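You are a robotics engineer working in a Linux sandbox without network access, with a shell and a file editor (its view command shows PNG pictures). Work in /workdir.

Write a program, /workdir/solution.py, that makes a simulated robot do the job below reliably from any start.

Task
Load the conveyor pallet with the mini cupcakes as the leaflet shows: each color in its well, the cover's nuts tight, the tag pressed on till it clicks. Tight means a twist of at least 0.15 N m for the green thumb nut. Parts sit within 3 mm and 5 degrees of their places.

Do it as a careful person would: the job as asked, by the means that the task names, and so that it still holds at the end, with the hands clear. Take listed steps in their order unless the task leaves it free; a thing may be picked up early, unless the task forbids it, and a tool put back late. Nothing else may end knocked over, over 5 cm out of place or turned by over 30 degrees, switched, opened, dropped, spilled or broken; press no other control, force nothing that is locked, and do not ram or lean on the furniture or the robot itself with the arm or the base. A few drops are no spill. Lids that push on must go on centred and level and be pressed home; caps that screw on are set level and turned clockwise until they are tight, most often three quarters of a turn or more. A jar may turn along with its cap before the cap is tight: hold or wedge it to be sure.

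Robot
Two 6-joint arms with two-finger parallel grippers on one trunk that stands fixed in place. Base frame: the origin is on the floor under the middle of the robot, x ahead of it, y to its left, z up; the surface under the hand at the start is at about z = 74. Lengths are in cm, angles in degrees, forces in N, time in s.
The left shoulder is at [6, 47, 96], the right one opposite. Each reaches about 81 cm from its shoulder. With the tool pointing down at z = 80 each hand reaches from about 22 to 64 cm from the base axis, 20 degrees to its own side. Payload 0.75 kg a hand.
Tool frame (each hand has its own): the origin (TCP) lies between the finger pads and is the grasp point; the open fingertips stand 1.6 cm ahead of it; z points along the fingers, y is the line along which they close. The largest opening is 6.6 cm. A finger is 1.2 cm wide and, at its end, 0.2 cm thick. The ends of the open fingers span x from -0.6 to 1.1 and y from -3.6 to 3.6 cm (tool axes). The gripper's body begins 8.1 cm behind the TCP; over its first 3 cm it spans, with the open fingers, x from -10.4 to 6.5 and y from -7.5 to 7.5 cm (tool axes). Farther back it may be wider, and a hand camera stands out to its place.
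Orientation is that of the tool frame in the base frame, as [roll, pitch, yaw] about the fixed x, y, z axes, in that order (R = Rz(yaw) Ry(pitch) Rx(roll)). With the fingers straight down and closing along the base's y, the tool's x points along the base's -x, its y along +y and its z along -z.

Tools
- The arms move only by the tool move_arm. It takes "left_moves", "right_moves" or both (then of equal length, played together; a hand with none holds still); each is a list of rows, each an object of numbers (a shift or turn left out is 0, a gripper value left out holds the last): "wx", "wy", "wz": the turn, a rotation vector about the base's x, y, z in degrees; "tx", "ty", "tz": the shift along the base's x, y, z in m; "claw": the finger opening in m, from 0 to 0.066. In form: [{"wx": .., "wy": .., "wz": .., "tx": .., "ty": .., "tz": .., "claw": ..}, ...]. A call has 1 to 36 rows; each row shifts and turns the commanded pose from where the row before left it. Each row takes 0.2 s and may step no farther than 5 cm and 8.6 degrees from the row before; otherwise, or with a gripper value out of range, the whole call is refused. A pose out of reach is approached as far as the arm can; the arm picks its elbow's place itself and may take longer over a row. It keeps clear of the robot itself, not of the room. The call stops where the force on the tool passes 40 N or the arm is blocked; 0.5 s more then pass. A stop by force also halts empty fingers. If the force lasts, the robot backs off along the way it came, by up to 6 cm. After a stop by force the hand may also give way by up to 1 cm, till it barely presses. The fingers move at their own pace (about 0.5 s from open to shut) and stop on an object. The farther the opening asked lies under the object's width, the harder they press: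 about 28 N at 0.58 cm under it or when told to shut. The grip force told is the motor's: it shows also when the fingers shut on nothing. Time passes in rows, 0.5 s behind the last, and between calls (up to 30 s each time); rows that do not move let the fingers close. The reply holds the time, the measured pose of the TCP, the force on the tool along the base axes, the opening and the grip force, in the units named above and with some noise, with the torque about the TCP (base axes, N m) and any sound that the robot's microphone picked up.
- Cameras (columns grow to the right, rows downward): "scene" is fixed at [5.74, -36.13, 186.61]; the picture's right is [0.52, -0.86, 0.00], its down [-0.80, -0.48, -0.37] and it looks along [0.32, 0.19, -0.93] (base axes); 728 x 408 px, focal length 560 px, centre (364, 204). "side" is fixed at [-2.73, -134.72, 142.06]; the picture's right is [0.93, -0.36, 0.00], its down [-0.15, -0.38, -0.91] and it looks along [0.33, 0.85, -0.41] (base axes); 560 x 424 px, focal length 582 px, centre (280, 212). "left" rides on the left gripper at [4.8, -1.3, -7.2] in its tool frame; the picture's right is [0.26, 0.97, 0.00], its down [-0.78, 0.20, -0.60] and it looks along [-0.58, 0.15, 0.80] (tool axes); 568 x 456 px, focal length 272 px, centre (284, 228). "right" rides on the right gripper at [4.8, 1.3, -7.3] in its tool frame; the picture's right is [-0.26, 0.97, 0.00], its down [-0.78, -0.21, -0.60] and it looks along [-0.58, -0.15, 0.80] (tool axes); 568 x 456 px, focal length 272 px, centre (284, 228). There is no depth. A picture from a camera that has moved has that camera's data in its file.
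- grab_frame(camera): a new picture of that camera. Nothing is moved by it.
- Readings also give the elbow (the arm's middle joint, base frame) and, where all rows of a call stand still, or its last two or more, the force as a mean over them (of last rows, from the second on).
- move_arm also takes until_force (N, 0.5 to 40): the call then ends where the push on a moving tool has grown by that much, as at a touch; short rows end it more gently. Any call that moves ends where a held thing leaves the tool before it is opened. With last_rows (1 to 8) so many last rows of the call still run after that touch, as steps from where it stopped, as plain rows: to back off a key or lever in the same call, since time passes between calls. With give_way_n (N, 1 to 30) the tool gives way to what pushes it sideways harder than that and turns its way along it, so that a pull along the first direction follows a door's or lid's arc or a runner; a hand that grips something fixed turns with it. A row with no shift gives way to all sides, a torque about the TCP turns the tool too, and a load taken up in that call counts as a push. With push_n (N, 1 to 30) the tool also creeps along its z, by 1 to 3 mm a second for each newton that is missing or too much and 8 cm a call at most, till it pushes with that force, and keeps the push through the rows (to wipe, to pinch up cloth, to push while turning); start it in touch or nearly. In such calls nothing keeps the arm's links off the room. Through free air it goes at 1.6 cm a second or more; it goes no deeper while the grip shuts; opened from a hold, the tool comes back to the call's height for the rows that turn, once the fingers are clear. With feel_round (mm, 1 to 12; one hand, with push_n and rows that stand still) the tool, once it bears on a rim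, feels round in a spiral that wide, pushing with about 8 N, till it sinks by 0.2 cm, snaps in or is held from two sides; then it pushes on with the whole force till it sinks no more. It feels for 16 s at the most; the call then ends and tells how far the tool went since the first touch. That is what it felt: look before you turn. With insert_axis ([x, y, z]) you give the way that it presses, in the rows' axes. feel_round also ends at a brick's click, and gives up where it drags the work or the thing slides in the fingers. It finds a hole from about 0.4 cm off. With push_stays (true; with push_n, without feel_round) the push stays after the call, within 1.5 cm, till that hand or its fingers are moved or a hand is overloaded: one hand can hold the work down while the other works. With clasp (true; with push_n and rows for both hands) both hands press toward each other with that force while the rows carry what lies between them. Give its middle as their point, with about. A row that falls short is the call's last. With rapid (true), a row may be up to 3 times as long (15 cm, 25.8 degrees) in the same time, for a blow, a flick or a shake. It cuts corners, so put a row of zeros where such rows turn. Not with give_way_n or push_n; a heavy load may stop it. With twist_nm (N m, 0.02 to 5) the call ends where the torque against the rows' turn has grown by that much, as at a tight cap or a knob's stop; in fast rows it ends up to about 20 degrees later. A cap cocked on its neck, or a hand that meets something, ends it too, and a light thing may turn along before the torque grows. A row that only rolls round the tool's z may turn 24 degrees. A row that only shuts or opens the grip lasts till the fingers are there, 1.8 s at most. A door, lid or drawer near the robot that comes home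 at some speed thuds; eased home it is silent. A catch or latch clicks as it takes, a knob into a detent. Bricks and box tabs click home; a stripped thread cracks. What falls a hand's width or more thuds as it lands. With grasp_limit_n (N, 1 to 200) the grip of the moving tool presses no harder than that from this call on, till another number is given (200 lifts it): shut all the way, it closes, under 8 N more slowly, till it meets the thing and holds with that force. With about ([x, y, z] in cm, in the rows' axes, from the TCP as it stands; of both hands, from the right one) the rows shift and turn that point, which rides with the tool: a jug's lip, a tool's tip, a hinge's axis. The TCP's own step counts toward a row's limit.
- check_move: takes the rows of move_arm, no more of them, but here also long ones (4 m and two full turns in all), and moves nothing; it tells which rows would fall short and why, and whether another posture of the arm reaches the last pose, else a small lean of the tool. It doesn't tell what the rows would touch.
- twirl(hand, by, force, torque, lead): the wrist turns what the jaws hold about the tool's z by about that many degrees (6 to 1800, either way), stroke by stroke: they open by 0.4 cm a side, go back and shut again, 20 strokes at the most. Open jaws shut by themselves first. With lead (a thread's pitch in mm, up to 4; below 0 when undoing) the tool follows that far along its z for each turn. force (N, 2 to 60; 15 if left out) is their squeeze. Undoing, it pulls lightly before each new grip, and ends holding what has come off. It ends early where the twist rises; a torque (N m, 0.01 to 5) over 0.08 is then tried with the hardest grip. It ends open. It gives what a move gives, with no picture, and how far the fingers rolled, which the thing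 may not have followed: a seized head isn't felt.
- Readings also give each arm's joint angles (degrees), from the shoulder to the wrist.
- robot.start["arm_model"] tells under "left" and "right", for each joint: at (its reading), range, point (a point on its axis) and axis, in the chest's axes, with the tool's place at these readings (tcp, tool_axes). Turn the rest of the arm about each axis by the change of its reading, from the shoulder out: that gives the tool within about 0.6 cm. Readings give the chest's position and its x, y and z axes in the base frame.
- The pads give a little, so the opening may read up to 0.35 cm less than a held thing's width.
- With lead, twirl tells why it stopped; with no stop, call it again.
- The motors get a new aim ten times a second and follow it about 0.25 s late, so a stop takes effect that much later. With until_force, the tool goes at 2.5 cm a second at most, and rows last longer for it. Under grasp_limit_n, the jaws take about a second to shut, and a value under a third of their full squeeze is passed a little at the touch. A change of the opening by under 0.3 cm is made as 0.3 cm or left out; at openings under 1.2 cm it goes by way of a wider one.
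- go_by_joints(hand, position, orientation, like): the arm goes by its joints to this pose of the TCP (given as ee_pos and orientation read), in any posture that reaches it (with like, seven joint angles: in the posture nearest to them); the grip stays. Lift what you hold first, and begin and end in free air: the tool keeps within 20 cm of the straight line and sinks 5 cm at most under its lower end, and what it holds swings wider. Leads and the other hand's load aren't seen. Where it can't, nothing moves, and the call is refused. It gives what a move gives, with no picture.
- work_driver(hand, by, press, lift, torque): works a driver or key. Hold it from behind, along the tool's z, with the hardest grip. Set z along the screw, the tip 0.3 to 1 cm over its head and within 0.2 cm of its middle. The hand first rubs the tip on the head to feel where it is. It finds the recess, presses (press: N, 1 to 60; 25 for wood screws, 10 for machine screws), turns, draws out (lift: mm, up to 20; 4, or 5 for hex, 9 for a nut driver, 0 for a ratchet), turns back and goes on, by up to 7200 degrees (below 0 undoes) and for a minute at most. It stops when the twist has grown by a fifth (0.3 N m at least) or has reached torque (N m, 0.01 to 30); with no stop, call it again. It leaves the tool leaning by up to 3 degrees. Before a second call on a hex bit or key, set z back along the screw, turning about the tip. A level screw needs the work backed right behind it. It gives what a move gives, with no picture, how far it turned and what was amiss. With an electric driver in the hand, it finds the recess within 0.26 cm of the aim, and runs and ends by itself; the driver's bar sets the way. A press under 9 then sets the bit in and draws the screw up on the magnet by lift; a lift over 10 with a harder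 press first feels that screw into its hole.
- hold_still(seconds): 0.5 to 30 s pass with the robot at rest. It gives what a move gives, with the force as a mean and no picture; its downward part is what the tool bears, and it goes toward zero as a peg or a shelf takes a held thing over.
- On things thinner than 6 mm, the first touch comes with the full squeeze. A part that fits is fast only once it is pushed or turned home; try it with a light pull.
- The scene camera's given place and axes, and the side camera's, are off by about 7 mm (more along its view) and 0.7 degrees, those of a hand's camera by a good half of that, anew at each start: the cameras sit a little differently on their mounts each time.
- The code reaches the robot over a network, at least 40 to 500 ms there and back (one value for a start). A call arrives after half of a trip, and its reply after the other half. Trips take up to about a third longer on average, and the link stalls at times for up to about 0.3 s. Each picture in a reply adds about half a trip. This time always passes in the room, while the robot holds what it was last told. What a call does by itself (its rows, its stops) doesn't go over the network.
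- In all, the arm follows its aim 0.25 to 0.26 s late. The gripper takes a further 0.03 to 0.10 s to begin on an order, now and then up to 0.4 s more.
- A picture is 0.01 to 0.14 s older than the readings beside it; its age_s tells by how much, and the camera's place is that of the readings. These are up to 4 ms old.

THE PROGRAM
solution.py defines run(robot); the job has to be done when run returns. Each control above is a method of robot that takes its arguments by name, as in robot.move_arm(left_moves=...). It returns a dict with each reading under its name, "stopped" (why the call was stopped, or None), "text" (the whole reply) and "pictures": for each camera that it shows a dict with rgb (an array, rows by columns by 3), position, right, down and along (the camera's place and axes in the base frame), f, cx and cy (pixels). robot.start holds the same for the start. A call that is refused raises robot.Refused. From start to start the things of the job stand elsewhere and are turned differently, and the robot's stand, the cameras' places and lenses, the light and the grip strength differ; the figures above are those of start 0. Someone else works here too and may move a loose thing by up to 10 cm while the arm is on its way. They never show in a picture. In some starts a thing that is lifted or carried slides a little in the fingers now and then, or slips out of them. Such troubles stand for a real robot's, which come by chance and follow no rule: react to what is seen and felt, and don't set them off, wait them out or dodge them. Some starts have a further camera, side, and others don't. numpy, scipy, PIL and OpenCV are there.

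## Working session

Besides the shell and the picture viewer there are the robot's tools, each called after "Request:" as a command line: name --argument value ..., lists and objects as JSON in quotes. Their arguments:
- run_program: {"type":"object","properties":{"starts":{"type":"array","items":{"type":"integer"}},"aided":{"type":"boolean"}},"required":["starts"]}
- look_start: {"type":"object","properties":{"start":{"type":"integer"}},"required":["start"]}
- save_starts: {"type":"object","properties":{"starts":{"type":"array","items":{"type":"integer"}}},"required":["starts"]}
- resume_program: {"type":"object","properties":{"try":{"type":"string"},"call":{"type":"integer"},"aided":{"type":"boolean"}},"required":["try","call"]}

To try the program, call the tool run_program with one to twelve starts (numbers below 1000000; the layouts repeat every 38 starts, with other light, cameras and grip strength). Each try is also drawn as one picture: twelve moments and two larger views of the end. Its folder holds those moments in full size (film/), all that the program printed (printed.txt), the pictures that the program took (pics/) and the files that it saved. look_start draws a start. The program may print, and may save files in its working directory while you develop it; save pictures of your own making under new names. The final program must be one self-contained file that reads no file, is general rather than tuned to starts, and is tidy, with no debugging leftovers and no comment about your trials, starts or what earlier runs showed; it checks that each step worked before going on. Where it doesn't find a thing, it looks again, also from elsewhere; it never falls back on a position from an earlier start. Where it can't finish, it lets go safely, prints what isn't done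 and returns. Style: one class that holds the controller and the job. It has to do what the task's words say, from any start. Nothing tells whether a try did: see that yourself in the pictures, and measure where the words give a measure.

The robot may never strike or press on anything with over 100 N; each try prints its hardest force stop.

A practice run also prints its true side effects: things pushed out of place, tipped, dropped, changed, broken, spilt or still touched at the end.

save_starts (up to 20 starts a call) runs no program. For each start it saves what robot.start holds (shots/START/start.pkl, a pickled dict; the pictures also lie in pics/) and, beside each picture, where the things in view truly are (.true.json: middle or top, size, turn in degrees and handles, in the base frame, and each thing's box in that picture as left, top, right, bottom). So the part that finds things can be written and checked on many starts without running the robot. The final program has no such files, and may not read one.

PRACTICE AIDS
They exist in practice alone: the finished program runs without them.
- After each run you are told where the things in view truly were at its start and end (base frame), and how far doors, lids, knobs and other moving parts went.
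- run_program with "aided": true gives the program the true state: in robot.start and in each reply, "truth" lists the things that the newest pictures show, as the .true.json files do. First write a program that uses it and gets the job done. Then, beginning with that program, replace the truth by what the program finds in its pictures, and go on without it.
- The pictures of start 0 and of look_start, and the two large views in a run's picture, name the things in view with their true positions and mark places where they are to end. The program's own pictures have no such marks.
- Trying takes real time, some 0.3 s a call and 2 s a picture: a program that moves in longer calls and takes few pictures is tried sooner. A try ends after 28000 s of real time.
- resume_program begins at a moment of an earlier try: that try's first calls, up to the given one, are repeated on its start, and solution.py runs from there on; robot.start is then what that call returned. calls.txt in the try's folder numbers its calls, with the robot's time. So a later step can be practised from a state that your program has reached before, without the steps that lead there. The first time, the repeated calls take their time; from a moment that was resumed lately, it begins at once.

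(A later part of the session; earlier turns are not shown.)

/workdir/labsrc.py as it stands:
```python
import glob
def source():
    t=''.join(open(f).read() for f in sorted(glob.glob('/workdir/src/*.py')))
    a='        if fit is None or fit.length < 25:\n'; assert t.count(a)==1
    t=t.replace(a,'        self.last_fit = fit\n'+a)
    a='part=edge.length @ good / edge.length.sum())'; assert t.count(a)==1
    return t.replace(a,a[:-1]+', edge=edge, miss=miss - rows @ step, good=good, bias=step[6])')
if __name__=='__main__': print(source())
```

```bash
cd /workdir && cat src/10_head.py src/40_parts.py src/45_fit.py
```

```text
"""Loads the conveyor pallet with mini cupcakes, as its leaflet shows.

One Kalman filter holds the errors of the arms and cameras and the poses of all things; every picture corrects it by
fitting the parts' edges. The pallet is first drawn to where the hands reach its studs. Then come the leaflet's steps:
nest, two rows of cupcakes, cover, thumb nuts, tag. Each is checked; after a mishap the robot looks anew and redoes it.

Lengths are in cm and angles in radians unless a name says otherwise. A pose is a 4 x 4 matrix.
"""
from itertools import combinations
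from types import SimpleNamespace

import cv2
import numpy as np
from scipy.spatial.transform import Rotation

inv, norm, rad = np.linalg.inv, np.linalg.norm, np.radians

TABLE = 74.0
STAND = (16.2, 84.2)              # x and z of the edge of the robot's own stand
BULK = [(x, y, z) for x, y in ((1.8, 6.2), (1.8, -6.2), (-1.8, 6.2), (-1.8, -6.2)) for z in (-5, -11)] + [
    (5, 0, -8.7), (5, 0, -12.7), (0, 1.4, 1.6), (0, -1.4, 1.6)]      # what an arm keeps clear of it, in the tool's axes
HANDS = ("left", "right")
SIDE = {"left": 1.0, "right": -1.0}
SHOULDER = {hand: np.array([6.0, 47.0 * SIDE[hand], 96.0]) for hand in HANDS}
OTHER = dict(zip(HANDS, HANDS[::-1]))
UPPER_ARM, FOREARM, HAND_LENGTH = np.array([6.0, 0.0, 30.0]), 30.0, 20.0
REACH = 59.6                      # shoulder to wrist, with the elbow still a little bent
EASY_REACH = 58.0                 # and with it bent enough for fine moves
OPEN = 6.6
DOWN = np.diag([-1.0, 1.0, -1.0])
UP = np.array([0.0, 0.0, 1.0])

DRIFT = np.array([0.06, 0.06, 0.08, 0.15, 0.15, 0.12])     # degrees that a joint's error wanders with the posture
SAG = rad([0.0, 0.145, 0.135, 1.0, 0.75, 0.0])             # per N m of the arm's own weight
FRICTION = rad([0.27, 0.25, 0.29, 0.06, 0.13, 0.21])
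LOAD_FRICTION = rad([0.0, 0.05, 0.02, 0.0, 0.0, 0.0])

SLACK_HELD = np.r_[0.3, 0.3, 0.3, rad([4.0, 4.0, 3.0])]    # how far a thing may have shifted unnoticed
SLACK_SLID = np.r_[0.3, 0.3, 1.0, rad([4.0, 4.0, 3.0])]
SLACK_RESTING = np.r_[0.6, 0.6, 0.0, rad([0.0, 0.0, 3.0])]
SLACK_FALLEN = np.r_[0.8, 0.8, 0.8, rad([8.0, 5.0, 4.0])]

# ---------------------------------------------------------------- the parts
# A part's frame lies in the middle of its underside; the pallet's x follows its arrow. A solid is an upright
# prism with round corners: x, y, half length, half width, corner radius, bottom, top.

PALLET_TOP = 1.2
STUDS = ((13.7, 0.0), (-13.7, 0.0))
STUD_TOP = 3.8
PIN, PIN_TOP = (13.8, -5.6), 2.0
SEAT = {"cupcake": PALLET_TOP, "tag": PALLET_TOP, "nest": 2.0, "cover": 2.6, "nut": 3.0}      # heights over the table
ARROW = rounded([(-15.4, -5.77, 0), (-12.97, -5.77, 0), (-12.97, -6.68, 0), (-11.0, -5.2, 0),
                 (-12.97, -3.72, 0), (-12.97, -4.6, 0), (-15.4, -4.6, 0)])
PALLET_OUTLINE = rounded([(16, 7.8, 1.2), (-16, 7.8, 1.2), (-16, -7.8, 1.2), (16, -7.8, 1.2)])
HALF_PLATE = [(10.4, -7, 1), (10.4, -1.7, 0), (15.4, -1.7, 1), (15.4, 1.7, 1), (10.4, 1.7, 0), (10.4, 7, 1)]
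PLATE_OUTLINE = rounded(HALF_PLATE + [(-x, -y, radius) for x, y, radius in HALF_PLATE])
WELLS = ((-6.8, 3.4, "pink"), (0.0, 3.4, "white"), (6.8, 3.4, "brown"),          # the leaflet's step 3
         (-6.8, -3.4, "white"), (0.0, -3.4, "brown"), (6.8, -3.4, "pink"))       # and its step 4
STEPS = [[SimpleNamespace(kind=kind, colour=colour, pose=frame((x, y, SEAT[kind]))) for x, y, colour in seats]
         for kind, seats in (("nest", [(0, 0, None)]), ("cupcake", WELLS[:3]), ("cupcake", WELLS[3:]),
                             ("cover", [(0, 0, None)]), ("nut", [(*stud, "green") for stud in STUDS]),
                             ("tag", [(*PIN, "orange")]))]                       # the seats that each step fills
PROFILES = {                                                                    # radius and height
    "cupcake": ((1.7, 0), (2.26, 2.3), (1.9, 3.87), (1.2, 4.5), (0.45, 5.05)),
    "nut": ((1.3, 0.4), (1.37, 0.5), (1.37, 1.45), (1.2, 1.6)),
    "tag": ((1.2, 0), (1.2, 1.72), (1.12, 1.8)),
    "knob": ((1.6, 6.1), (1.6, 7.55), (1.47, 7.68)),
}
ROUGHNESS = {"cupcake": 0.1, "nut": 0.03, "leaflet": 0.15}
COLOURS = {                       # against the table: least and most brightness, red over green, green over blue
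    "pink": (1.6, 9.0, 0.38, -0.09), "white": (1.9, 9.0, 0.04, 0.06), "brown": (0.6, 0.95, 0.25, 0.08),
    "green": (1.1, 2.0, -0.6, 0.57), "orange": (1.3, 3.0, 0.62, 0.48),
}
LEAFLET_SLOPE = 0.51              # its frame lies in the middle of its foot, and it leans back along y
SOLIDS = {
    "pallet": [(0, 0, 16, 7.8, 1.2, 0, PALLET_TOP - 0.05)] + [(x, y, 0.3, 0.3, 0.3, 1, STUD_TOP) for x, y in STUDS]
              + [(x, y, 0.8, 0.8, 0.8, 1, SEAT["nest"]) for x, y in STUDS],
    "nest": [(0, 0, 10.4, 7, 1, 0, 0.55), (0, 0, 15.4, 1.7, 1, 0, 0.55), (0, 0, 2.5, 0.6, 0.1, 0, 3.6)],
    "cover": [(0, 0, 9.9, 6.5, 1, 0, 6.2), (0, 0, 10.4, 7, 1, 0, 0.3), (0, 0, 15.4, 1.7, 1, 0, 0.3),
              (0, 0, 1.6, 1.6, 1.6, 6, 7.8)],
    "cupcake": [(0, 0, 2.25, 2.25, 2.25, 0, 4.0), (0, 0, 1.4, 1.4, 1.4, 0, 5.3)],
    "nut": [(0, 0, 1.37, 1.37, 1.37, 0, 1.6)],
    "tag": [(0, 0, 1.2, 1.2, 1.2, 0, 1.8)],
    "hand": [(-2, 0, 11, 6, 5, -25, -5), (0, 0, 4.5, 9.5, 2, -13, -5), (0, 0, 4, 6, 2, -5, 2)],  # with room round it
    "stud": [(0, 0, 0.3, 0.3, 0.3, 0, STUD_TOP)],
    "leaflet": [(0, LEAFLET_SLOPE * z + 4, 21, 4, 0, 0, z + 3) for z in range(0, 27, 3)],
}

# A finger's convex pieces in the tool's axes. Each triple gives x, thickness and z of two corners.
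TIP = 1.68
FINGER = [np.array([(x, y, z) for x, thick, z in corners for y in (0, thick)]) for corners in (
    ((0.84, 0.14, TIP), (-0.14, 0.14, TIP), (1.43, 1.15, -1.0), (-0.65, 1.15, -1.0)),
    ((0.8, 0.15, TIP), (-0.2, 0.15, TIP), (2.0, 2.0, -3.0), (-2.8, 2.3, -4.3), (-2.8, 2.3, -5.2)),
    ((2.3, 2.2, -3.2), (2.9, 2.3, -3.9), (2.9, 2.3, -5.0), (2.5, 2.3, -6.5), (-2.5, 2.3, -6.5), (-2.8, 2.3, -4.3)))]


def name_of(part):
    return f"{part.colour} {part.kind}" if part.colour else part.kind


def distance_to(solids, points):
    """How far each point lies outside the solids; below zero inside."""
    nearest = np.full(points.shape[:-1], np.inf)
    for x, y, half_x, half_y, radius, low, high in solids:
        flat = np.abs(points[..., :2] - (x, y)) - (half_x - radius, half_y - radius)
        side = norm(np.maximum(flat, 0), axis=-1) + np.minimum(flat.max(-1), 0) - radius
        over = np.abs(points[..., 2] - (low + high) / 2) - (high - low) / 2
        outside = np.hypot(np.maximum(side, 0), np.maximum(over, 0))
        nearest = np.minimum(nearest, outside + np.minimum(np.maximum(side, over), 0))
    return nearest


def edges_of(thing, eye):
    """A part's edges as seen from the eye: for each the tint that is high inside it, points and steps."""
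    if thing.kind == "fingers":
        edges = [hull_edge((FINGER[0] + [0, OPEN / 2, 0]) * [1, side, 1], eye) for side in (-1, 1)]
        return [("dark", points[points[:, 2] > 0], steps[points[:, 2] > 0]) for points, steps in edges]
    if thing.kind == "pallet":
        return [("light", *flat_edge(PALLET_OUTLINE, PALLET_TOP - 0.05)),
                ("light", *flat_edge(ARROW[::-1], PALLET_TOP))]
    if thing.kind == "leaflet":
        points, steps = flat_edge(rounded([(-21, 0, 0), (21, 0, 0), (21, 8, 0), (-21, 8, 0)]), 0.0)
        points[:, 2], steps[:, 2] = points[:, 1] / LEAFLET_SLOPE, steps[:, 1] / LEAFLET_SLOPE
        return [("light", points[points[:, 1] < 7.9], steps[points[:, 1] < 7.9])]
    if thing.kind == "nest":
        wells = [ring(x, y, 2.17)[::-1] for x, y, _ in WELLS]
        return [("blue", *plate_edge(outline, 0, 0.55, eye)) for outline in [PLATE_OUTLINE] + wells]
    if thing.kind == "cover":
        points, steps = plate_edge(PLATE_OUTLINE, 0, 0.25, eye)
        clear = norm((points + (eye - points) * 7 / eye[2])[:, :2], axis=1) > 2.1          # of the knob
        return [("light", points[clear], steps[clear]), ("white", *round_edge(PROFILES["knob"], eye))]
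    points, steps = round_edge(PROFILES[thing.kind], eye)
    clear = points[:, 2] > (2.0 if thing.kind == "cupcake" else -1.0)
    return [(thing.colour, points[clear], steps[clear])]


def obscured(thing, points, eye, others):
    """Which points on a part's edges are hidden from the eye or, on a pale part, have nothing dark behind them.
    The other things are given by their kind and the inverse of their pose."""
    rays = (points - eye) / norm(points - eye, axis=1)[:, None]
    lost = np.zeros(len(points), bool)
    before = points[:, None] - rays[:, None] * np.geomspace(0.5, 12, 24)[:, None]
    for kind, into in others:
        lost |= (distance_to(SOLIDS[kind][-1:] if kind == "cover" else SOLIDS[kind], apply(into, before)) < 0.1).any(1)
    if thing.kind == "cover" or thing.colour == "white":
        depths = np.geomspace(0.15, 50, 50)
        behind = points[:, None] + rays[:, None] * depths[:, None]
        dark, pale = behind[..., 2] < TABLE, np.tile(depths == depths[-1], (len(points), 1))
        for kind, into in others:
            if kind == "nest":
                dark |= distance_to(SOLIDS[kind], apply(into, behind)) < 0
            elif kind == "pallet":
                pale |= distance_to(SOLIDS[kind][:1], apply(into, behind)) < 0.5 + 0.04 * depths
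            elif kind != "cover":
                pale |= distance_to(SOLIDS[kind], apply(into, behind)) < 0.05 + 0.04 * depths
        lost |= pale[np.arange(len(points)), (dark | pale).argmax(1)]
    return lost


def finger_mask(picture, mount, opening):
    """Where a hand's own fingers stand in its picture."""
    mask = np.zeros(picture["rgb"].shape[:2], np.uint8)
    for side in (-1, 1):
        for piece in FINGER:
            corners = apply(inv(mount), (piece + [0, opening / 2, 0]) * [1, side, 1])
            cv2.fillConvexPoly(mask, cv2.convexHull(project(picture, corners).round().astype(np.int32)), 1)
    return cv2.dilate(mask, np.ones((9, 9), np.uint8))


def fit_edges(picture, thing, pose, doubt, hidden):
    """Fits a part's edges to the picture, from its expected pose in the camera's axes and that pose's
    covariance. Gives the fitted pose, what the edges tell about it, and how much of them was found."""
    height, width = picture["rgb"].shape[:2]
    planes = {}

    def visible_edges(pose):
        parts = edges_of(thing, inv(pose)[:3, 3])
        names = np.concatenate([[name] * len(points) for name, points, _ in parts])
        points, steps = (np.concatenate([part[k] for part in parts]) for k in (1, 2))
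        seen = apply(pose, points)
        pixels = project(picture, seen)
        keep = (seen[:, 2] > 2) & (np.abs(pixels - [width / 2, height / 2]) < [width / 2 - 4, height / 2 - 4]).all(1)
        keep[keep] = ~hidden(points[keep], pixels[keep], pose)
        names, points, steps, seen, pixels = (a[keep] for a in (names, points, steps, seen, pixels))
        along = project(picture, apply(pose, points + steps / 2)) - project(picture, apply(pose, points - steps / 2))
        length = norm(along, axis=1) + 1e-9
        lens = np.dstack([np.broadcast_to(np.eye(2), (len(seen), 2, 2)), -seen[:, :2] / seen[:, 2:]])
        shift = picture["f"] / seen[:, 2:, None] * lens @ pose[:3, :3]
        for name in set(names) - set(planes):
            planes[name] = tint(picture["rgb"], name)
        return SimpleNamespace(names=names, pixels=pixels, length=length, along=along / length[:, None],
                               out=along[:, ::-1] * [-1, 1] / length[:, None],
                               slope=np.concatenate([shift, np.cross(points[:, None], shift)], 2))

    def read(images, edge, pixels):
        values = np.zeros(pixels.shape[:-1], np.float32)
        for name in set(edge.names):
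            values[edge.names == name] = sample(images[name], pixels[edge.names == name])
        return values

    def contrast(inner, outer):
        """What lies behind a white cupcake may be paler than it."""
        return np.maximum(inner - outer, 0.6 * (outer - inner)) if thing.colour == "white" else inner - outer

    def spread_of(edge, doubt):
        return np.sqrt(np.einsum("nai,ij,naj->n", edge.slope, doubt, edge.slope).mean())

    edge = visible_edges(pose)
    if len(edge.names) < 8:
        return None
    rough = ROUGHNESS.get(thing.kind, 0.0) * picture["f"] / pose[2, 3]
    expected, step, cloud = pose, np.zeros(6), doubt
    chance = np.random.default_rng(0)
    for _ in range(5):
        spread = spread_of(edge, cloud)
        if spread < 1.5:
            break
        blur = np.clip(spread / 5, 1.0, 4.0)
        soft = {name: cv2.GaussianBlur(plane, (0, 0), blur) for name, plane in planes.items()}
        tries = step + chance.multivariate_normal(np.zeros(6), 1.5 * cloud, 3000, check_valid="ignore")
        pixels = edge.pixels[:, None] + (edge.slope @ tries.T).transpose(0, 2, 1)
        reach = 1.3 * blur * edge.out[:, None]
        drop = np.clip(contrast(read(soft, edge, pixels - reach), read(soft, edge, pixels + reach)), -0.05, 0.15)
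        score = np.sqrt(edge.length) @ drop
        best = tries[np.argsort(-score)[:12]]
        step, cloud = best[:3].mean(0), 0.5 * np.cov(best.T) + 0.06 * cloud
    pose = expected @ nudge(step)
    firmness = inv(doubt + 1e-10 * np.eye(6))
    for radius in (7, 5, 3, 3, 2.5):
        radius += round(2 * rough)
        edge = visible_edges(pose)
        if len(edge.names) < 8:
            return None
        offsets = np.arange(-radius - 1, radius + 1.1, 0.5)
        across = edge.pixels[:, None] + offsets[:, None] * edge.out[:, None]
        profile = sum(read(planes, edge, across + k * edge.along[:, None]) for k in (-1, 0, 1)) / 3
        drop, offsets = contrast(profile[:, :-4], profile[:, 4:]), offsets[2:-2]
        peak = np.clip(np.argmax(drop * np.exp(-0.5 * (offsets / radius) ** 2), 1), 1, len(offsets) - 2)
        before, strength, after = (drop[np.arange(len(peak)), peak + k] for k in (-1, 0, 1))
        bend = np.minimum(before - 2 * strength + after, -1e-6)
        miss = offsets[peak] + 0.5 * np.clip(0.5 * (before - after) / bend, -1, 1)
        found = strength > 0.025
        share = np.minimum(edge.length, 8) / max(8, np.minimum(edge.length, 8).sum() / (10 if rough else 40))
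        rows = np.c_[np.einsum("na,nai->ni", edge.out, edge.slope), np.ones(len(miss))]
        off = own_step(expected, pose)
        scale, step = max(0.5, rough, radius / 4 - 0.1), np.zeros(7)
        for _ in range(3):
            weight = found * share / (scale ** 2 + (miss - rows @ step) ** 2)
            info, pull = rows.T @ (weight[:, None] * rows), rows.T @ (weight * miss)
            info[6, 6] += 0.4 ** -2
            step = np.linalg.solve(info + np.pad(firmness, (0, 1)), pull - np.r_[firmness @ off, 0])
        fitted, pose = pose, pose @ nudge(step[:6])
    good = found & (np.abs(miss - rows @ step) < 1.2 + 1.5 * rough)
    return SimpleNamespace(pose=fitted, info=info[:6, :6] - np.outer(info[6, :6], info[6, :6]) / info[6, 6],
                           pull=pull[:6] - info[6, :6] * pull[6] / info[6, 6], surprise=off @ firmness @ off,
                           length=edge.length.sum(), part=edge.length @ good / edge.length.sum())


def own_step(start, goal):
    """The small step, in the start's own axes, that leads to the goal."""
    between = inv(start) @ goal
    return np.r_[between[:3, 3], rot_vector(between)]
```

```bash
cd /workdir && cat src/50_core.py src/55_survey.py
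```

```text
# ---------------------------------------------------------------- the controller and the job

class PalletLoader:
    """Keeps one estimate of the arms' errors and of where all things are, and does the job with it."""

    def __init__(self, robot):
        self.robot, self.reply = robot, robot.start
        self.state, self.doubt = np.zeros(0), np.zeros((0, 0))
        self.arms, self.cameras = {}, {}
        for hand in HANDS:
            joints = read_joints(hand, robot.start)
            tool = forward(hand, joints)[0]
            errors = self.add_state(rad(np.r_[DRIFT, [2.0] * 6, 0, 0.1, 0.15, 0.6, 0.6, 0, 0, 0, 0, 0.3, 0.3, 0]))
            self.arms[hand] = SimpleNamespace(joints=joints, command=tool, errors=errors, lag=np.zeros(6),
                                              push=0.0, parked=False,
                                              fingers=self.add_thing("fingers", np.eye(4), [0.03] * 3 + [0] * 3, hand))
            self.cameras[hand] = self.add_thing("camera", inv(tool) @ self.camera_pose(robot.start["pictures"][hand]),
                                                np.r_[0.3, 0.3, 0.5, rad([0.5] * 3)], hand)
        for name in set(robot.start["pictures"]) - set(HANDS):
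            self.cameras[name] = self.add_thing("camera", self.camera_pose(robot.start["pictures"][name]),
                                                np.r_[0.7, 0.7, 1.2, rad([0.8] * 3)])
        self.pallet, self.leaflet = (self.add_thing(kind, None, np.zeros(6)) for kind in ("pallet", "leaflet"))
        self.load = [self.add_thing(seat.kind, None, np.zeros(6), seat=seat) for step in STEPS for seat in step]
        self.nest, self.cover = (part for part in self.load if not part.colour)
        self.parts = [self.nest, self.pallet, self.leaflet, self.cover] + [part for part in self.load if part.colour]
        self.table = self.workplace = self.taken_from = self.hold = None
        self.clicked = False

    # ------------------------------------------------------------ the estimate

    @staticmethod
    def camera_pose(picture):
        axes = np.stack([picture["right"], picture["down"], picture["along"]], 1)
        return frame(picture["position"], Rotation.from_matrix(axes).as_matrix())

    @property
    def things(self):
        """The parts whose places are known."""
        return [part for part in self.parts if part.base is not None]

    def add_state(self, spread):
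        at = slice(len(self.state), len(self.state) + len(spread))
        self.state, self.doubt = np.pad(self.state, (0, len(spread))), np.pad(self.doubt, (0, len(spread)))
        self.doubt[at, at] = np.diag(np.square(spread))
        return at

    def add_thing(self, kind, base, spread, parent=None, seat=None):
        return SimpleNamespace(at=self.add_state(spread), kind=kind, parent=parent, base=base,
                               seat=seat, colour=seat and seat.colour, done=False, tried=[])

    def joint_errors(self, hand, joints):
        """How a joint's true angle hangs on the arm's errors: drift, offset, sag and play."""
        torques = gravity_torques(hand, joints)
        return np.hstack([np.eye(6), np.eye(6), np.diag(torques), np.diag(np.tanh(torques / 0.05))])

    def locate(self, what):
        """The pose of a hand's tool or of a thing, and its twist for each number of the state."""
        slope = np.zeros((6, len(self.state)))
        if what is None:
            return np.eye(4), slope
        if isinstance(what, str):
            arm = self.arms[what]
            errors = self.joint_errors(what, arm.joints)
            pose, axes, points = forward(what, arm.joints + errors @ self.state[arm.errors])
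            slope[:, arm.errors] = np.vstack([np.cross(points, axes).T, axes.T]) @ errors
            return pose, slope
        pose, slope = self.locate(what.parent)
        pose = pose @ what.base @ nudge(self.state[what.at])
        slope[:, what.at] = twists(pose)
        return pose, slope

    def pose(self, what):
        return self.locate(what)[0]

    def relation(self, thing, other):
        """The thing's pose in the other's axes, and its step in its own axes for each number of the state."""
        (pose, slope), (other_pose, other_slope) = self.locate(thing), self.locate(other)
        return inv(other_pose) @ pose, inv(twists(pose)) @ (slope - other_slope)

    def attach(self, thing, parent, spread, base=None):
        """From now on the thing rides with the parent: where it is, or anew at the given base."""
        change = np.eye(len(self.state))
        thing.base, change[thing.at] = self.relation(thing, parent) if base is None else (base, 0)
        self.doubt = change @ self.doubt @ change.T
        thing.parent = parent
        self.state[thing.at] = 0
        self.loosen(thing, spread)

    def loosen(self, thing, spread):
        self.doubt[thing.at, thing.at] += np.diag(np.square(spread))

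    def take_readings(self, reply):
        self.reply = reply
        self.clicked |= any(sound in str(reply.get("heard")) for sound in ("snap", "click"))
        for hand, arm in self.arms.items():
            joints = read_joints(hand, reply)
            kept = np.exp(-norm(joints - arm.joints) / rad(40))
            arm.joints = joints
            drift = slice(arm.errors.start, arm.errors.start + 6)
            self.state[drift] *= kept
            self.doubt[drift] *= kept
            self.doubt[:, drift] *= kept
            self.doubt[drift, drift] += (1 - kept ** 2) * np.diag(rad(DRIFT) ** 2)
        return reply

    def opening(self, hand):
        return self.reply[hand + "_grip_width"]

    # ------------------------------------------------------------ looking

    def grab(self, camera):
        return self.robot.grab_frame(camera=camera)["pictures"][camera]

    def look(self, camera, *things):
        """Corrects the estimate by a new picture, and tells for each thing whether it was seen."""
        picture = self.grab(camera)
        return [self.observe(camera, picture, thing) for thing in things]

    def blind_spots(self, camera, picture):
        if camera in HANDS:
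            return finger_mask(picture, self.relation(self.cameras[camera], camera)[0], self.opening(camera))
        return np.zeros(picture["rgb"].shape[:2], np.uint8)

    def observe(self, camera, picture, thing):
        lens = self.cameras[camera]
        mask, eye_pose = self.blind_spots(camera, picture), self.pose(lens)
        others = [(other.kind, inv(self.pose(other))) for other in self.things if other is not thing]

        def hidden(points, pixels, pose):
            if thing.kind == "fingers":
                return np.zeros(len(points), bool)
            return (mask[tuple(pixels.round().astype(int).T[::-1])] > 0) | obscured(
                thing, apply(eye_pose @ pose, points), eye_pose[:3, 3], others)

        pose, _, doubt = self.sighting(thing, lens)
        fit = fit_edges(picture, thing, pose, doubt, hidden)
        for slack in (SLACK_HELD, SLACK_SLID) if thing.parent in HANDS else (SLACK_RESTING,):
            if fit is None or fit.part > 0.8 and fit.surprise < 20:
                break
            moved = fit_edges(picture, thing, pose, doubt + np.diag(slack ** 2), hidden)
            to_beat = max(0.7, fit.part + (0.1 if fit.surprise < 20 else -0.02))
            if moved and moved.part > to_beat and moved.surprise < 20:
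                self.loosen(thing, slack)
                fit = moved
                break
        if fit is None or fit.length < 25:
            return None
        if fit.part < 0.6 or fit.surprise > 25:
            return False
        self.correct(thing, lens, fit.pose, fit.info, fit.pull)
        return True

    def sighting(self, thing, lens):
        """The thing's relation to a camera, and the covariance of that pose in one picture."""
        pose, slope = self.relation(thing, lens)
        shake = inv(twists(pose)) * np.r_[[0.01] * 3, rad([0.03] * 3)]
        return pose, slope, slope @ self.doubt @ slope.T + shake @ shake.T

    def correct(self, thing, lens, seen, info, pull):
        """Takes in a measurement of the thing's pose in the camera's axes, given as normal equations at seen."""
        before = self.state.copy()
        for _ in range(3):
            pose, slope, doubt = self.sighting(thing, lens)
            gain = self.doubt @ slope.T @ inv(np.eye(6) + info @ doubt)
            self.state = before + gain @ (pull - info @ (own_step(seen, pose) + slope @ (before - self.state)))
        self.doubt -= gain @ info @ slope @ self.doubt
        self.doubt = (self.doubt + self.doubt.T) / 2

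    # ------------------------------------------------------------ moving

    def joints_for(self, hand, pose):
        """The joint readings at which the tool truly has this pose."""
        joints = inverse(hand, pose)
        return joints - self.joint_errors(hand, joints) @ self.state[self.arms[hand].errors]

    def play(self, rows, **options):
        """Plays rows for one hand or both. A stop that wasn't asked for ends the step that is under way."""
        for first in range(0, max(map(len, rows.values())), 36):
            moves = {hand + "_moves": own[first:first + 36] for hand, own in rows.items()}
            reply = self.take_readings(self.robot.move_arm(**moves, **options))
            if reply["stopped"]:
                for hand in rows:
                    self.arms[hand].command = forward(hand, self.arms[hand].joints)[0]
                if "twist_nm" not in options or "torque" not in reply["stopped"]:
                    raise RuntimeError(reply["stopped"])
        return reply

    def lead(self, hand, joints, way):
        """How far the command has to be ahead of each joint, for its load and for its friction on the given way."""
        torques = gravity_torques(hand, joints) + self.arms[hand].push * jacobian(hand, joints)[2] / 100
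        return self.arms[hand].lag - SAG * torques + way * (FRICTION + LOAD_FRICTION * np.abs(torques))

    def follow(self, paths, free=False, **options):
        """Moves each hand along its path. A joint's command leads it by its friction and lets it rest at the end;
        in free air the lead is corrected by where the joint ends."""
        steps, ends = {}, {}
        for hand, poses in paths.items():
            arm = self.arms[hand]
            aim, way, commands = arm.joints.copy(), np.zeros(6), []
            shift = arm.joints - self.joints_for(hand, self.pose(hand))
            for pose in poses:
                joints = self.joints_for(hand, pose) + shift
                due = np.abs(joints - aim) > rad(0.03)
                way[due], aim[due] = np.sign(joints - aim)[due], joints[due]
                commands.append(aim + self.lead(hand, aim, way))
            commands += [commands[-1]] * 2 + [aim + self.lead(hand, aim, 0.0)]
            commands = [arm.command] + [forward(hand, joints)[0] for joints in commands]
            steps[hand] = np.array([pose_error(*pair) for pair in zip(commands[1:], commands)])
            arm.command, arm.parked, ends[hand] = commands[-1], False, (aim, np.abs(way))
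        counts = np.ceil(np.max([np.maximum(norm(own[:, :3], axis=1) / 4.9, norm(own[:, 3:], axis=1) / rad(8.5))
                                 for own in steps.values()], 0).clip(1)).astype(int)
        reply = self.play({hand: [row_of(step) for step in np.repeat(own / counts[:, None], counts, 0)]
                           for hand, own in steps.items()}, **options)
        for hand, (aim, moved) in ends.items():
            self.arms[hand].lag += 0.35 * free * moved * np.clip(aim - self.arms[hand].joints, -0.006, 0.006)
        return reply

    def move(self, hand, *goals, step=3.0, free=True, **options):
        poses = [self.pose(hand)]
        for goal in goals:
            poses += path_between(hand, poses[-1], goal, step)
        return self.follow({hand: poses[1:]}, free, **options)

    def settle(self, hand, goal, within, tries=3):
        for _ in range(tries):
            error = pose_error(goal, self.pose(hand))
            if norm(error[:3]) < within and norm(error[3:]) < within / 12:
                break
            self.move(hand, goal, step=1.0)
        if norm(pose_error(goal, self.pose(hand))[:3]) > 0.9:
            raise RuntimeError(f"the {hand} hand doesn't get to its place")

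    def resume_control(self, hand):
        """In free air, gives the arm an outright command for where it is, so that later rows add to a known one."""
        arm = self.arms[hand]
        arm.command = forward(hand, arm.joints + self.lead(hand, arm.joints, 0.0))[0]
        self.take_readings(self.robot.go_by_joints(
            hand=hand, position=arm.command[:3, 3].tolist(), like=list(self.reply[hand + "_joint angles"]),
            orientation=Rotation.from_matrix(arm.command[:3, :3]).as_euler("xyz", degrees=True).tolist()))

    def grip(self, hand, width, **options):
        """Opens or shuts the fingers, and waits till they are there or stand."""
        self.play({hand: [{"claw": width / 100}]}, **options)
        before = width
        for _ in range(5):
            if abs(self.opening(hand) - before) > 0.15:
                before = self.opening(hand)
                self.play({hand: [{}]})

    def held_by(self, hand):
        return next((thing for thing in self.things if thing.parent == hand), None)

    def obstacles(self, *without):
        return [(thing.kind, self.pose(thing)) for thing in self.things
                if thing.parent not in HANDS and thing not in without]

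    def in_way_of(self, hand):
        return self.obstacles() + [("hand", self.pose(OTHER[hand]))]

    def travel(self, hand, goal):
        """Goes to the goal, up, over and down, as low as is clear of everything."""
        start, held = self.pose(hand), self.held_by(hand)
        points, obstacles = hand_points(self.opening(hand)), self.in_way_of(hand)
        if held:
            points = np.vstack([points, apply(self.relation(held, hand)[0], footprint(held.kind))])
        for height in np.arange(min(start[2, 3], goal[2, 3]), 112, 1.5):
            over = [raised(pose, max(0, height - pose[2, 3])) for pose in (start, goal)]
            if gaps(over[:1] + path_between(hand, *over, 2.0), points, obstacles).min() > (2.8 if held else 1.5):
                stops = [pose for pose, end in zip(over, (start, goal)) if pose[2, 3] > end[2, 3]]
                return self.move(hand, *stops, goal, step=2.5 if held else 4.0)
        raise RuntimeError(f"the {hand} hand has no clear way")

    def park(self, *hands):
        """Takes the hands back over the robot's own stand, out of the cameras' and each other's way."""
        for hand in hands:
            if not self.arms[hand].parked:
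                self.travel(hand, PARKED[hand])
                self.arms[hand].parked = True

    def aim_camera(self, hand, target, distance, least_lean=0, roll=0, swings=(0, -25, 25, -50, 50)):
        """Goes to a free pose from which the hand's camera has the target so far away, clear of the fingers.
        Tells whether there is one."""
        ray = self.relation(self.cameras[hand], hand)[0] @ [*(distance * np.array([0, -0.4, 0.92])), 1]
        for lean in range(least_lean, 66, 4):
            for swing in swings:
                turn = tool_pose((0, 0, 0), bearing(hand, target) + rad(swing), rad(lean))[:3, :3] @ rot_z(rad(roll))
                pose = frame(target - turn @ ray[:3], turn)
                if reachable(hand, pose, 0.3) and gaps([pose], hand_points(OPEN), self.in_way_of(hand)).min() > 3:
                    self.travel(hand, pose)
                    return True
        return False

    # ------------------------------------------------------------ finding the parts

    def over_pallet(self, part, pose):
        return part.seat is not None and self.pallet.base is not None and distance_to(
            SOLIDS["pallet"][:1], apply(inv(self.pose(self.pallet)), [[*pose[:2, 3], TABLE + 0.5]]))[0] < 0

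    def spot(self, part, camera, picture, poses):
        """Confirms the part where it was, or else finds it anew at one of the poses. Tells whether it is seen."""
        lens = self.cameras[camera]
        twins = [self.pose(other) for other in self.things if other is not part and name_of(other) == name_of(part)]
        poses = [pose for pose in poses if all(norm((pose - twin)[:2, 3]) > 2 for twin in twins)]
        if part.base is not None and any(norm((pose - self.pose(part))[:2, 3]) < 1.5 for pose in poses):
            if self.observe(camera, picture, part):
                return True
        for pose in poses:
            kept, high = (self.state.copy(), self.doubt.copy(), part.base), self.over_pallet(part, pose)
            self.attach(part, None, np.r_[5, 5, 0.01, rad([0.1, 0.1, 10])] + high * SLACK_FALLEN, pose)
            seen = self.relation(part, lens)[0]
            ray = np.r_[inv(seen)[:3, 3] / norm(seen[:3, 3]), 0, 0, 0]
            info = (np.diag([1, 1, 1, 0, 0, 130]) - np.outer(ray, ray)) / 0.4 ** 2
            if high:
                part.base = pose @ frame(ray[:3] / ray[2] * 1.5)
                seen = self.relation(part, lens)[0]
            self.correct(part, lens, seen, info, np.zeros(6))
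            if self.observe(camera, picture, part):
                return True
            self.state, self.doubt, part.base = kept
        return False

    def search(self, camera, parts, on_pallet=False):
        """Looks for the parts on the table, or on the pallet too, and gives those that the picture doesn't show."""
        picture, unseen = self.grab(camera), []
        mask, lens = self.blind_spots(camera, picture), self.cameras[camera]
        for part in self.parts:
            if part in parts:
                find = find_by_colour if part.colour else find_by_outline
                if not self.spot(part, camera, picture, find(picture, self.pose(lens), mask, part)):
                    unseen.append(part)
            bare = not part.colour and part.parent is None and not (on_pallet and part is self.pallet)
            if part.base is not None and (bare or part is self.cover):
                cover_up(mask, picture, self.relation(part, lens)[0], SOLIDS[part.kind])
        return unseen

    def recheck(self, part):
        """Looks closely at a part that was left on the pallet, and forgets its place if it isn't there."""
        for hand in sorted(HANDS, key=lambda hand: away(hand, self.pose(part))):
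            self.grip(hand, OPEN)
            seen = any(self.look(hand, *self.marks(), part)[-1]
                       for lean in (10, 30) if self.aim_camera(hand, self.pose(part)[:3, 3], 24, lean))
            self.park(hand)
            if seen:
                return
        part.parent = part.base = None

    def survey(self):
        """Finds all that isn't seated: with the fixed cameras, and then with the hands' own."""
        self.park(*HANDS)
        for part in self.load:
            if part.parent and not part.done:
                self.recheck(part)
        unseen = [part for part in self.parts if part.parent is None]
        for camera in sorted(set(self.cameras) - set(HANDS)):
            unseen = unseen and self.search(camera, unseen)
        for hand in HANDS:
            for x, y in ((33, 12), (52, 8), (52, 32), (35, 40)):
                if unseen and self.aim_camera(hand, np.array([x, y * SIDE[hand], TABLE]), 34, 10):
                    unseen = self.search(hand, unseen)
            if unseen and self.pallet.base is not None and self.aim_camera(hand, self.pose(self.pallet)[:3, 3], 30, 5):
                unseen = self.search(hand, unseen, on_pallet=True)
            self.park(hand)
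        lost = [name_of(part) for part in self.parts if part.base is None and part is not self.leaflet]
        if lost:
            raise RuntimeError("can't find the " + ", the ".join(lost))
        if self.table is None:
            known = np.vstack([apply(pose, footprint(kind)) for kind, pose in self.obstacles()])
            self.table = known[:, :2].min(0), known[:, :2].max(0)

    def calibrate(self, hand):
        """Shows the pallet to the hand's camera from several sides, and the fingertips before it.
        That tells the errors of the arm and of the camera."""
        target = min(apply(self.pose(self.pallet), [(9, -2, PALLET_TOP), (-9, -2, PALLET_TOP)]),
                     key=lambda place: norm(place - SHOULDER[hand]))
        views = ((34, 15, 0), (27, 10, 65), (27, 10, -65), (27, 35, 0), (22, -5, 0))
        self.park(OTHER[hand])
        self.grip(hand, OPEN)
        seen = [self.look(hand, self.pallet, self.arms[hand].fingers)[0]
                for view in views if self.aim_camera(hand, target, *view)]
        if seen.count(True) < 3:
            raise RuntimeError(f"the {hand} camera doesn't find the pallet")

    def expect(self, hand, *things):
        for thing, seen in zip(things, self.look(hand, *things)):
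            if not seen:
                raise RuntimeError(f"the {name_of(thing)} isn't where it should be")
```

```bash
cd /workdir && cat src/48_room.py; cat exp_base.py; cat mk.sh; cat e9.py; cat e10.py; cat pv.py; ls runs | tail -20
```

```text
# ---------------------------------------------------------------- grips and room for them

def grip_data(tips, pad, width, opening, squeeze):
    """How high over the part's underside the fingers end, and at which x and z of the tool they meet it."""
    return SimpleNamespace(tips=tips, pad=np.array([pad[0], 0, pad[1]]), width=width, opening=opening, squeeze=squeeze)


GRIPS = {
    "nest": grip_data(1.1, (0.3, 0.3), 1.15, 3.0, 200),
    "cover": grip_data(6.32, (0.3, 0.85), 3.05, 4.8, 200),
    "cupcake": grip_data(1.6, (0.3, 0.95), 4.05, 5.8, 4),
    "nut": grip_data(0.4, (0.2, 0.9), 2.6, 3.9, 15),
    "tag": grip_data(0.35, (0.25, 0.9), 2.25, 3.7, 15),
    "stud": grip_data(2.6, (0.3, 0.9), 0.55, 2.4, 200),
}
TIGHT, FIRM = 0.15, 26            # N m on a thumb nut, and N of a grip that can give twice as much
STROKE, TURN_LEAN, TURN_OPENING = 48, 4, 3.4      # degrees, degrees and cm that leave the fingers room beside the cover
HEADINGS = rad(np.arange(0, 360, 15))
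LEANS = np.array([0, 6, 12, 18, 24, 30, 35, 39, 42, 45])
MOST_LEAN = {"nest": 36, "cupcake": 30, "cover": 36, "nut": 0, "tag": 18}      # degrees, when a part is seated


def hold_for(kind, heading, lean):
    """The tool's pose in the axes of a part that it grips."""
    hold = tool_pose((0, 0, 0), heading, rad(lean)) @ frame(-GRIPS[kind].pad)
    return raised(hold, GRIPS[kind].tips - apply(hold, FINGER[0][0])[2])


def hand_points(opening):
    """Points on the fingers, the gripper's body, its camera and the wrist, in the tool's axes."""
    points = []
    for z in np.linspace(TIP, -6.5, 9):
        low, high, thick = (np.interp(z, (-4.3, TIP), ends) for ends in ((-2.8, -0.2), (2.9, 0.8), (2.3, 0.2)))
        points += [((low + high) / 2 + along * (high - low) * part, side * (opening / 2 + out), z)
                   for side in (-1, 1) for part, out in ((0.5, 0), (0.32, thick)) for along in (-1, 0, 1)]
    for *xs, half_y, near, far in ((-2.5, 2.5, 7.5, 7.5, 10.5), (2.5, 6.5, 3.5, 7.2, 11), (-11, -2.5, 3.2, 9.7, 14),
                                   (-4.5, 4.5, 4.5, 14, 23)):
        points += [(x, y * half_y, -z) for x in np.linspace(*xs, 4) for y in np.linspace(-1, 1, 5) for z in (near, far)]
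    return np.array(points)


def footprint(kind):
    if kind == "leaflet":
        return flat_edge(rounded([(-21, 0, 0), (21, 0, 0), (21, 19, 0), (-21, 19, 0)], 1.5), 0)[0]
    outline = {"pallet": PALLET_OUTLINE, "nest": PLATE_OUTLINE, "cover": PLATE_OUTLINE}.get(kind)
    return flat_edge(ring(0, 0, SOLIDS[kind][0][2]) if outline is None else outline, 0)[0][::3]


def gaps(poses, points, obstacles):
    """How near points that ride with the tool come, in any of the poses, to the table, the stand and each obstacle.
    The farther a point is from the fingertips, the less sure its place, and the more room it is given."""
    margins = np.clip(0.08 * norm(points - TIP * UP, axis=1) - 0.25, 0, 0.7)
    points = np.array([apply(pose, points) for pose in poses])
    bulk = np.array([apply(pose, BULK)[:, ::2] for pose in poses])
    found = [(points[..., 2] - TABLE - margins).min(), norm(np.maximum(bulk - STAND, 0), axis=-1).min() - 2.7]
    for kind, pose in obstacles:
        local = apply(inv(pose), points)
        sizes = np.abs(np.array(SOLIDS[kind]))
        near = (np.abs(local[..., :2]) < (sizes[:, :2] + sizes[:, 2:4]).max(0) + 3).all(-1)
        near &= local[..., 2] < sizes[:, 6].max() + 3
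        if near.any():
            found.append((distance_to(SOLIDS[kind], local[near]) - np.broadcast_to(margins, near.shape)[near]).min())
    return np.array(found)


def strain(hand, pose, opening, obstacles):
    """How awkward it is to come to the pose and leave it, straight up or along the fingers; inf if it can't be."""
    poses = [pose, raised(pose, 4), backed(pose, 9), raised(pose, 2), backed(pose, 2), backed(pose, 5)]
    if not all(reachable(hand, pose) for pose in poses[:3]):
        return np.inf
    room = gaps(poses, hand_points(opening), obstacles)
    if room.min() < 0.08:
        return np.inf
    stretch = max(0, norm(wrist_of(pose) - SHOULDER[hand]) - EASY_REACH)
    return 2 * (np.maximum(1.2 - room, 0) ** 2).sum() + stretch ** 2 + (inverse(hand, pose)[5] / rad(110)) ** 2


def lean_cost(lean):
    return lean / 30 + (lean / 25) ** 2


def least_lean(*poses):
    """Roughly the lean that it takes for one hand to reach all these places."""
    return min(max(lean_for(hand, pose) for pose in poses) for hand in HANDS)


def effort(kind, start, goal):
    """Roughly how hard it is to bring a part to its seat; much harder if one hand can't do it alone."""
    lean = least_lean(start, goal) * (1.7 if kind == "nest" else 1)
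    if lean <= 0.9 * MOST_LEAN[kind]:
        return lean_cost(lean)
    if kind in ("nest", "cover"):
        return 10 + lean_cost(lean)
    return 5 + lean_cost(least_lean(start)) + lean_cost(least_lean(goal))


def plan_carry(kind, start, goal, obstacles, seating=False, hands=HANDS, tried=()):
    """The easiest way for a hand to take a part at the start and set it down at the goal, or None.
    A round part may be set down turned by any angle, a plate by half a turn. It shuns headings tried in vain."""
    lengthwise = rad([0, 180])
    firsts = {"nest": lengthwise, "stud": HEADINGS[np.abs(np.sin(HEADINGS)) > 0.7]}.get(kind, HEADINGS)
    lasts = lengthwise if kind == "nut" and seating else firsts
    period = {"nest": np.pi, "cover": np.pi, "stud": 2 * np.pi}.get(kind)
    opening, best = GRIPS[kind].opening, SimpleNamespace(cost=np.inf)
    for lean in LEANS[LEANS <= (MOST_LEAN[kind] if seating else 90)]:
        for hand in hands:
            if lean_cost(lean) > best.cost or lean < max(lean_for(hand, start), lean_for(hand, goal)) - 8:
                continue
            taking = [strain(hand, start @ hold_for(kind, first, lean), opening, obstacles + [(kind, start)])
                      + 0.8 * sum(max(0, np.cos(yaw_of(start) + first - heading)) ** 4 for heading in tried)
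                      for first in firsts]
            for last in lasts if min(taking) < np.inf else ():
                setting = lean_cost(lean) + strain(hand, goal @ hold_for(kind, last, lean), opening, obstacles)
                for first, cost in zip(firsts, np.add(taking, setting)):
                    if cost < best.cost and not (period and abs(wrap(last - first, period)) > 0.01):
                        best = SimpleNamespace(cost=cost, hand=hand, hold=hold_for(kind, first, lean),
                                               turn=upright((0, 0, 0), last - first))
    return best if best.cost < np.inf else None


def sweep_gap(pallet, shift, points):
    """How near the pallet comes to each point as it slides by the shift."""
    places = points - np.linspace(0, 1, 9)[:, None, None] * shift
    return distance_to([(0, 0, 16, 7.8, 1.2, -9, 9)], apply(inv(pallet), places)).min(0)


import pickle,sys,time
TRIES=5
np.set_printoptions(suppress=True,precision=2,linewidth=200)
KIND={'conveyor pallet':'pallet','nest plate':'nest','clear cover':'cover','green thumb nut':'nut','orange tag':'tag'}
MID={'cupcake':2.7,'nut':.8,'tag':.9,'nest':1.8,'cover':3.9,'pallet':1.9}
class Lab(PalletLoader):
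    def __init__(s,robot):
        s.log=[]; s.out=open('log.txt','w'); s.truth=robot.start.get('truth'); s.npic=0; s.last_fit=None
        super().__init__(robot)
    def say(s,*a): print(*a,file=s.out,flush=True)
    def where(s):
        f=sys._getframe(2); n=[]
        while f and len(n)<4:
            if f.f_code.co_name not in('move','follow','look','expect','<listcomp>','<genexpr>','grab','play','wrapped','observe'): n.append(f.f_code.co_name)
            f=f.f_back
        return '<'.join(n[:3])
    def grab(s,c):
        r=s.robot.grab_frame(camera=c); p=r['pictures'][c]; s.truth=r.get('truth'); s.npic+=1
        s.log.append(dict(cam=c,n=s.npic,tag=s.where(),clock=s.reply['clock'],pic={k:v for k,v in p.items() if k!='rgb'},truth=s.truth,fits=[],opening={h:s.opening(h) for h in HANDS}))
        s.note(); return p
    def note(s):
        e=s.log[-1]; e.update(eye=s.pose(s.cameras[e['cam']]),tools={h:s.pose(h) for h in HANDS},things=[(t.kind,t.colour,s.pose(t)) for t in s.things])
    def off(s,t):
        T=[a for a in s.truth or [] if KIND.get(a['name'],'cupcake' if 'mini' in a['name'] else None)==t.kind and (not t.colour or t.colour in a['name'])]
        if not T: return ''
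        m=apply(s.pose(t),[0,0,MID[t.kind]]); a=min(T,key=lambda a:norm(m-a['centre']))
        return 'true %s tilt %s off %s'%(a['centre'],a['tilt'],m-a['centre'])
    def observe(s,c,p,t):
        f=super().observe(c,p,t); l=s.last_fit; e=s.log[-1]
        M=s.relation(t,t.parent)[0] if t.parent else None
        s.say('   #%d'%s.npic,e['tag'].split('<')[0],c,name_of(t),'ok' if f else 'BAD',*(('p%.2f l%d s%.0f'%(l.part,l.length,l.surprise),) if l else ()),s.off(t),*(('rel',M[:3,3],'tl %.1f'%np.degrees(np.arccos(min(1,s.pose(t)[2,2])))) if t.parent else ()))
        e['fits'].append((t.kind,f,l and (l.edge.pixels.astype(np.float32),l.good,None))); s.note()
        return f
    def play(s,rows,**o):
        try: return super().play(rows,**o)
        finally:
            r=s.reply
            if r['stopped'] or r.get('heard') or 'heard' in r['text']: s.say('!!! t%.0f'%r['clock'],s.where(),r['stopped'],r.get('heard'),[l for l in r['text'].split('\n') if 'heard' in l])
    def follow(s,paths,free=False,**o):
        r=super().follow(paths,free,**o)
        for h,ps in paths.items():
            e=pose_error(ps[-1],s.pose(h)); s.say('t%.0f'%r['clock'],s.where(),h,ps[-1][:3,3],'err',e[:3],np.degrees(e[3:]).round(1),'F',r[h+'_ft_force'],'w',r[h+'_grip_width'],'push %d'%s.arms[h].push if s.arms[h].push else '')
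        return r
    def close_on(s,h,k):
        try: super().close_on(h,k)
        finally: s.say('GRIP',h,k,s.opening(h),s.reply[h+'_grasp_force'])
    def turn_nut(s,h,q):
        super().turn_nut(h,q); s.say('ROLL',h,'(48, 4, %d)'%(25 if q>20 else 15),s.reply[h+'_moment'][2],'w',s.opening(h))
    def is_tight(s,h):
        q=s.arms[h].joints[5]; m=super().is_tight(h); s.say('TEST',h,m,'rolled %.0f'%np.degrees(s.arms[h].joints[5]-q),s.opening(h),s.reply[h+'_grasp_force']); return m
    def withdraw(s): s.say('== WITHDRAW'); super().withdraw()
    def attempt(s,step,*a):
        for again in range(TRIES):
            try:
                if again and step!=s.withdraw: s.withdraw(); s.survey()
                step(*a); return True
            except (RuntimeError,s.robot.Refused) as m:
                print(f"At {s.reply['clock']:.0f} s: {m}"); s.say('== MISHAP',m)
        return False
    def save(s): pickle.dump(s.log,open('log.pkl','wb'))
def traced(name):
    def wrapped(s,*a,**k):
        s.say('== %s t%.0f'%(name,s.reply['clock']),*[name_of(x) if hasattr(x,'kind') else '%s lean %.0f cost %.1f'%(x.hand,np.degrees(np.arccos(-x.hold[2,2])),x.cost) if hasattr(x,'hold') else x if isinstance(x,np.ndarray) else '' for x in a])
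        try: return getattr(PalletLoader,name)(s,*a,**k)
        except Exception as e: s.say('== FAILED',name,repr(e)); raise
    setattr(Lab,name,wrapped)
for n in 'survey calibrate take put_aside slide fit_plate seat_cupcake screw_on press_on'.split(): traced(n)
def run(robot):
    s=Lab(robot)
    try: s.work()
    finally: s.save()
#!/bin/bash
(python3 labsrc.py; cat exp_base.py $1) > solution.py
def run(robot):
    s=Lab(robot)
    try:
        if s.attempt(s.get_ready):
            all(s.attempt(s.fill, step) for step in STEPS[:4] for _ in step)
    finally: s.save()
def run(robot):
    s=Lab(robot)
    try:
        if s.attempt(s.get_ready) and all(s.attempt(s.fill, step) for step in STEPS[:3] for _ in step):
            home=s.pose(s.cover)
            def off():
                if s.cover.parent is None: return
                plan=plan_carry('cover',s.pose(s.cover),home,s.obstacles(s.cover))
                s.park(*HANDS); s.take(s.cover,plan); s.set_down(plan.hand,None,home@plan.turn); s.park(*HANDS)
            for k in range(5):
                if not s.attempt(s.fill,STEPS[3]) or k==4: break
                s.cover.done=False; s.say('== OFF')
                if not s.attempt(off): break
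                s.cover.tried.clear()
    finally: s.save()
# pv.py out cols run t0 t1 cam : pictures of an unlogged run between two times
import sys,glob,os,cv2,numpy as np
from PIL import Image
out,cols=sys.argv[1],int(sys.argv[2]); ims=[]
for a in sys.argv[3:]:
    run,t0,t1,cam=a.split(':')
    d=glob.glob('runs/'+run)[0]
    T=[float(l.split()[1]) for l in open(d+'/calls.txt') if 'grab_frame' in l]
    fs=sorted((f for f in glob.glob(d+'/pics/*.png') if not os.path.basename(f).startswith('000')),key=lambda f:int(os.path.basename(f).split('_')[0]))
    assert len(T)==len(fs),(len(T),len(fs))
    for t,f in zip(T,fs):
        if float(t0)<=t<=float(t1) and cam in f.split('/')[-1]:
            im=(255*(np.array(Image.open(f).convert('RGB'))/255.)**.8).astype(np.uint8); cv2.putText(im,'%s %.1f'%(run[-4:],t),(4,im.shape[0]-6),0,.5,(255,255,0)); ims.append(im)
h=max(i.shape[0] for i in ims); w=max(i.shape[1] for i in ims); o=np.zeros((-(-len(ims)//cols)*h,cols*w,3),np.uint8)
for k,i in enumerate(ims): o[k//cols*h:k//cols*h+i.shape[0],k%cols*w:k%cols*w+i.shape[1]]=i
Image.fromarray(o).save(out); print(len(ims))
037_start2005
037_start2006
037_start2007
037_start2008
037_start2009
037_start2010
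037_start2011
037_start2012
038_start2013
038_start2014
038_start2015
038_start2016
038_start2017
038_start2018
038_start2019
038_start2020
038_start2021
038_start2022
038_start2023
038_start2024
```

```bash
cd /workdir && ls runs/038_start2018 runs/038_start2018/film | head -40; cat runs/038_start2018/printed.txt; python3 pv.py v/a.png 4 "038_start2018:500:560:"; ./mk.sh e9.py
```

```text
runs/038_start2018:
calls.txt
film
film.png
pics
printed.txt
solution.py

runs/038_start2018/film:
00_0s.png
01_36s.png
02_91s.png
03_131s.png
04_190s.png
05_267s.png
06_404s.png
07_555s.png
08_660s.png
09_765s.png
10_910s.png
11_1011s.png
At 317 s: the brown cupcake isn't where it should be
At 606 s: the green nut doesn't go on
At 702 s: the green nut doesn't go on
At 798 s: the green nut doesn't go on
At 890 s: the green nut doesn't go on
At 984 s: the green nut doesn't go on
Not done: green nut, green nut, orange tag
14
```

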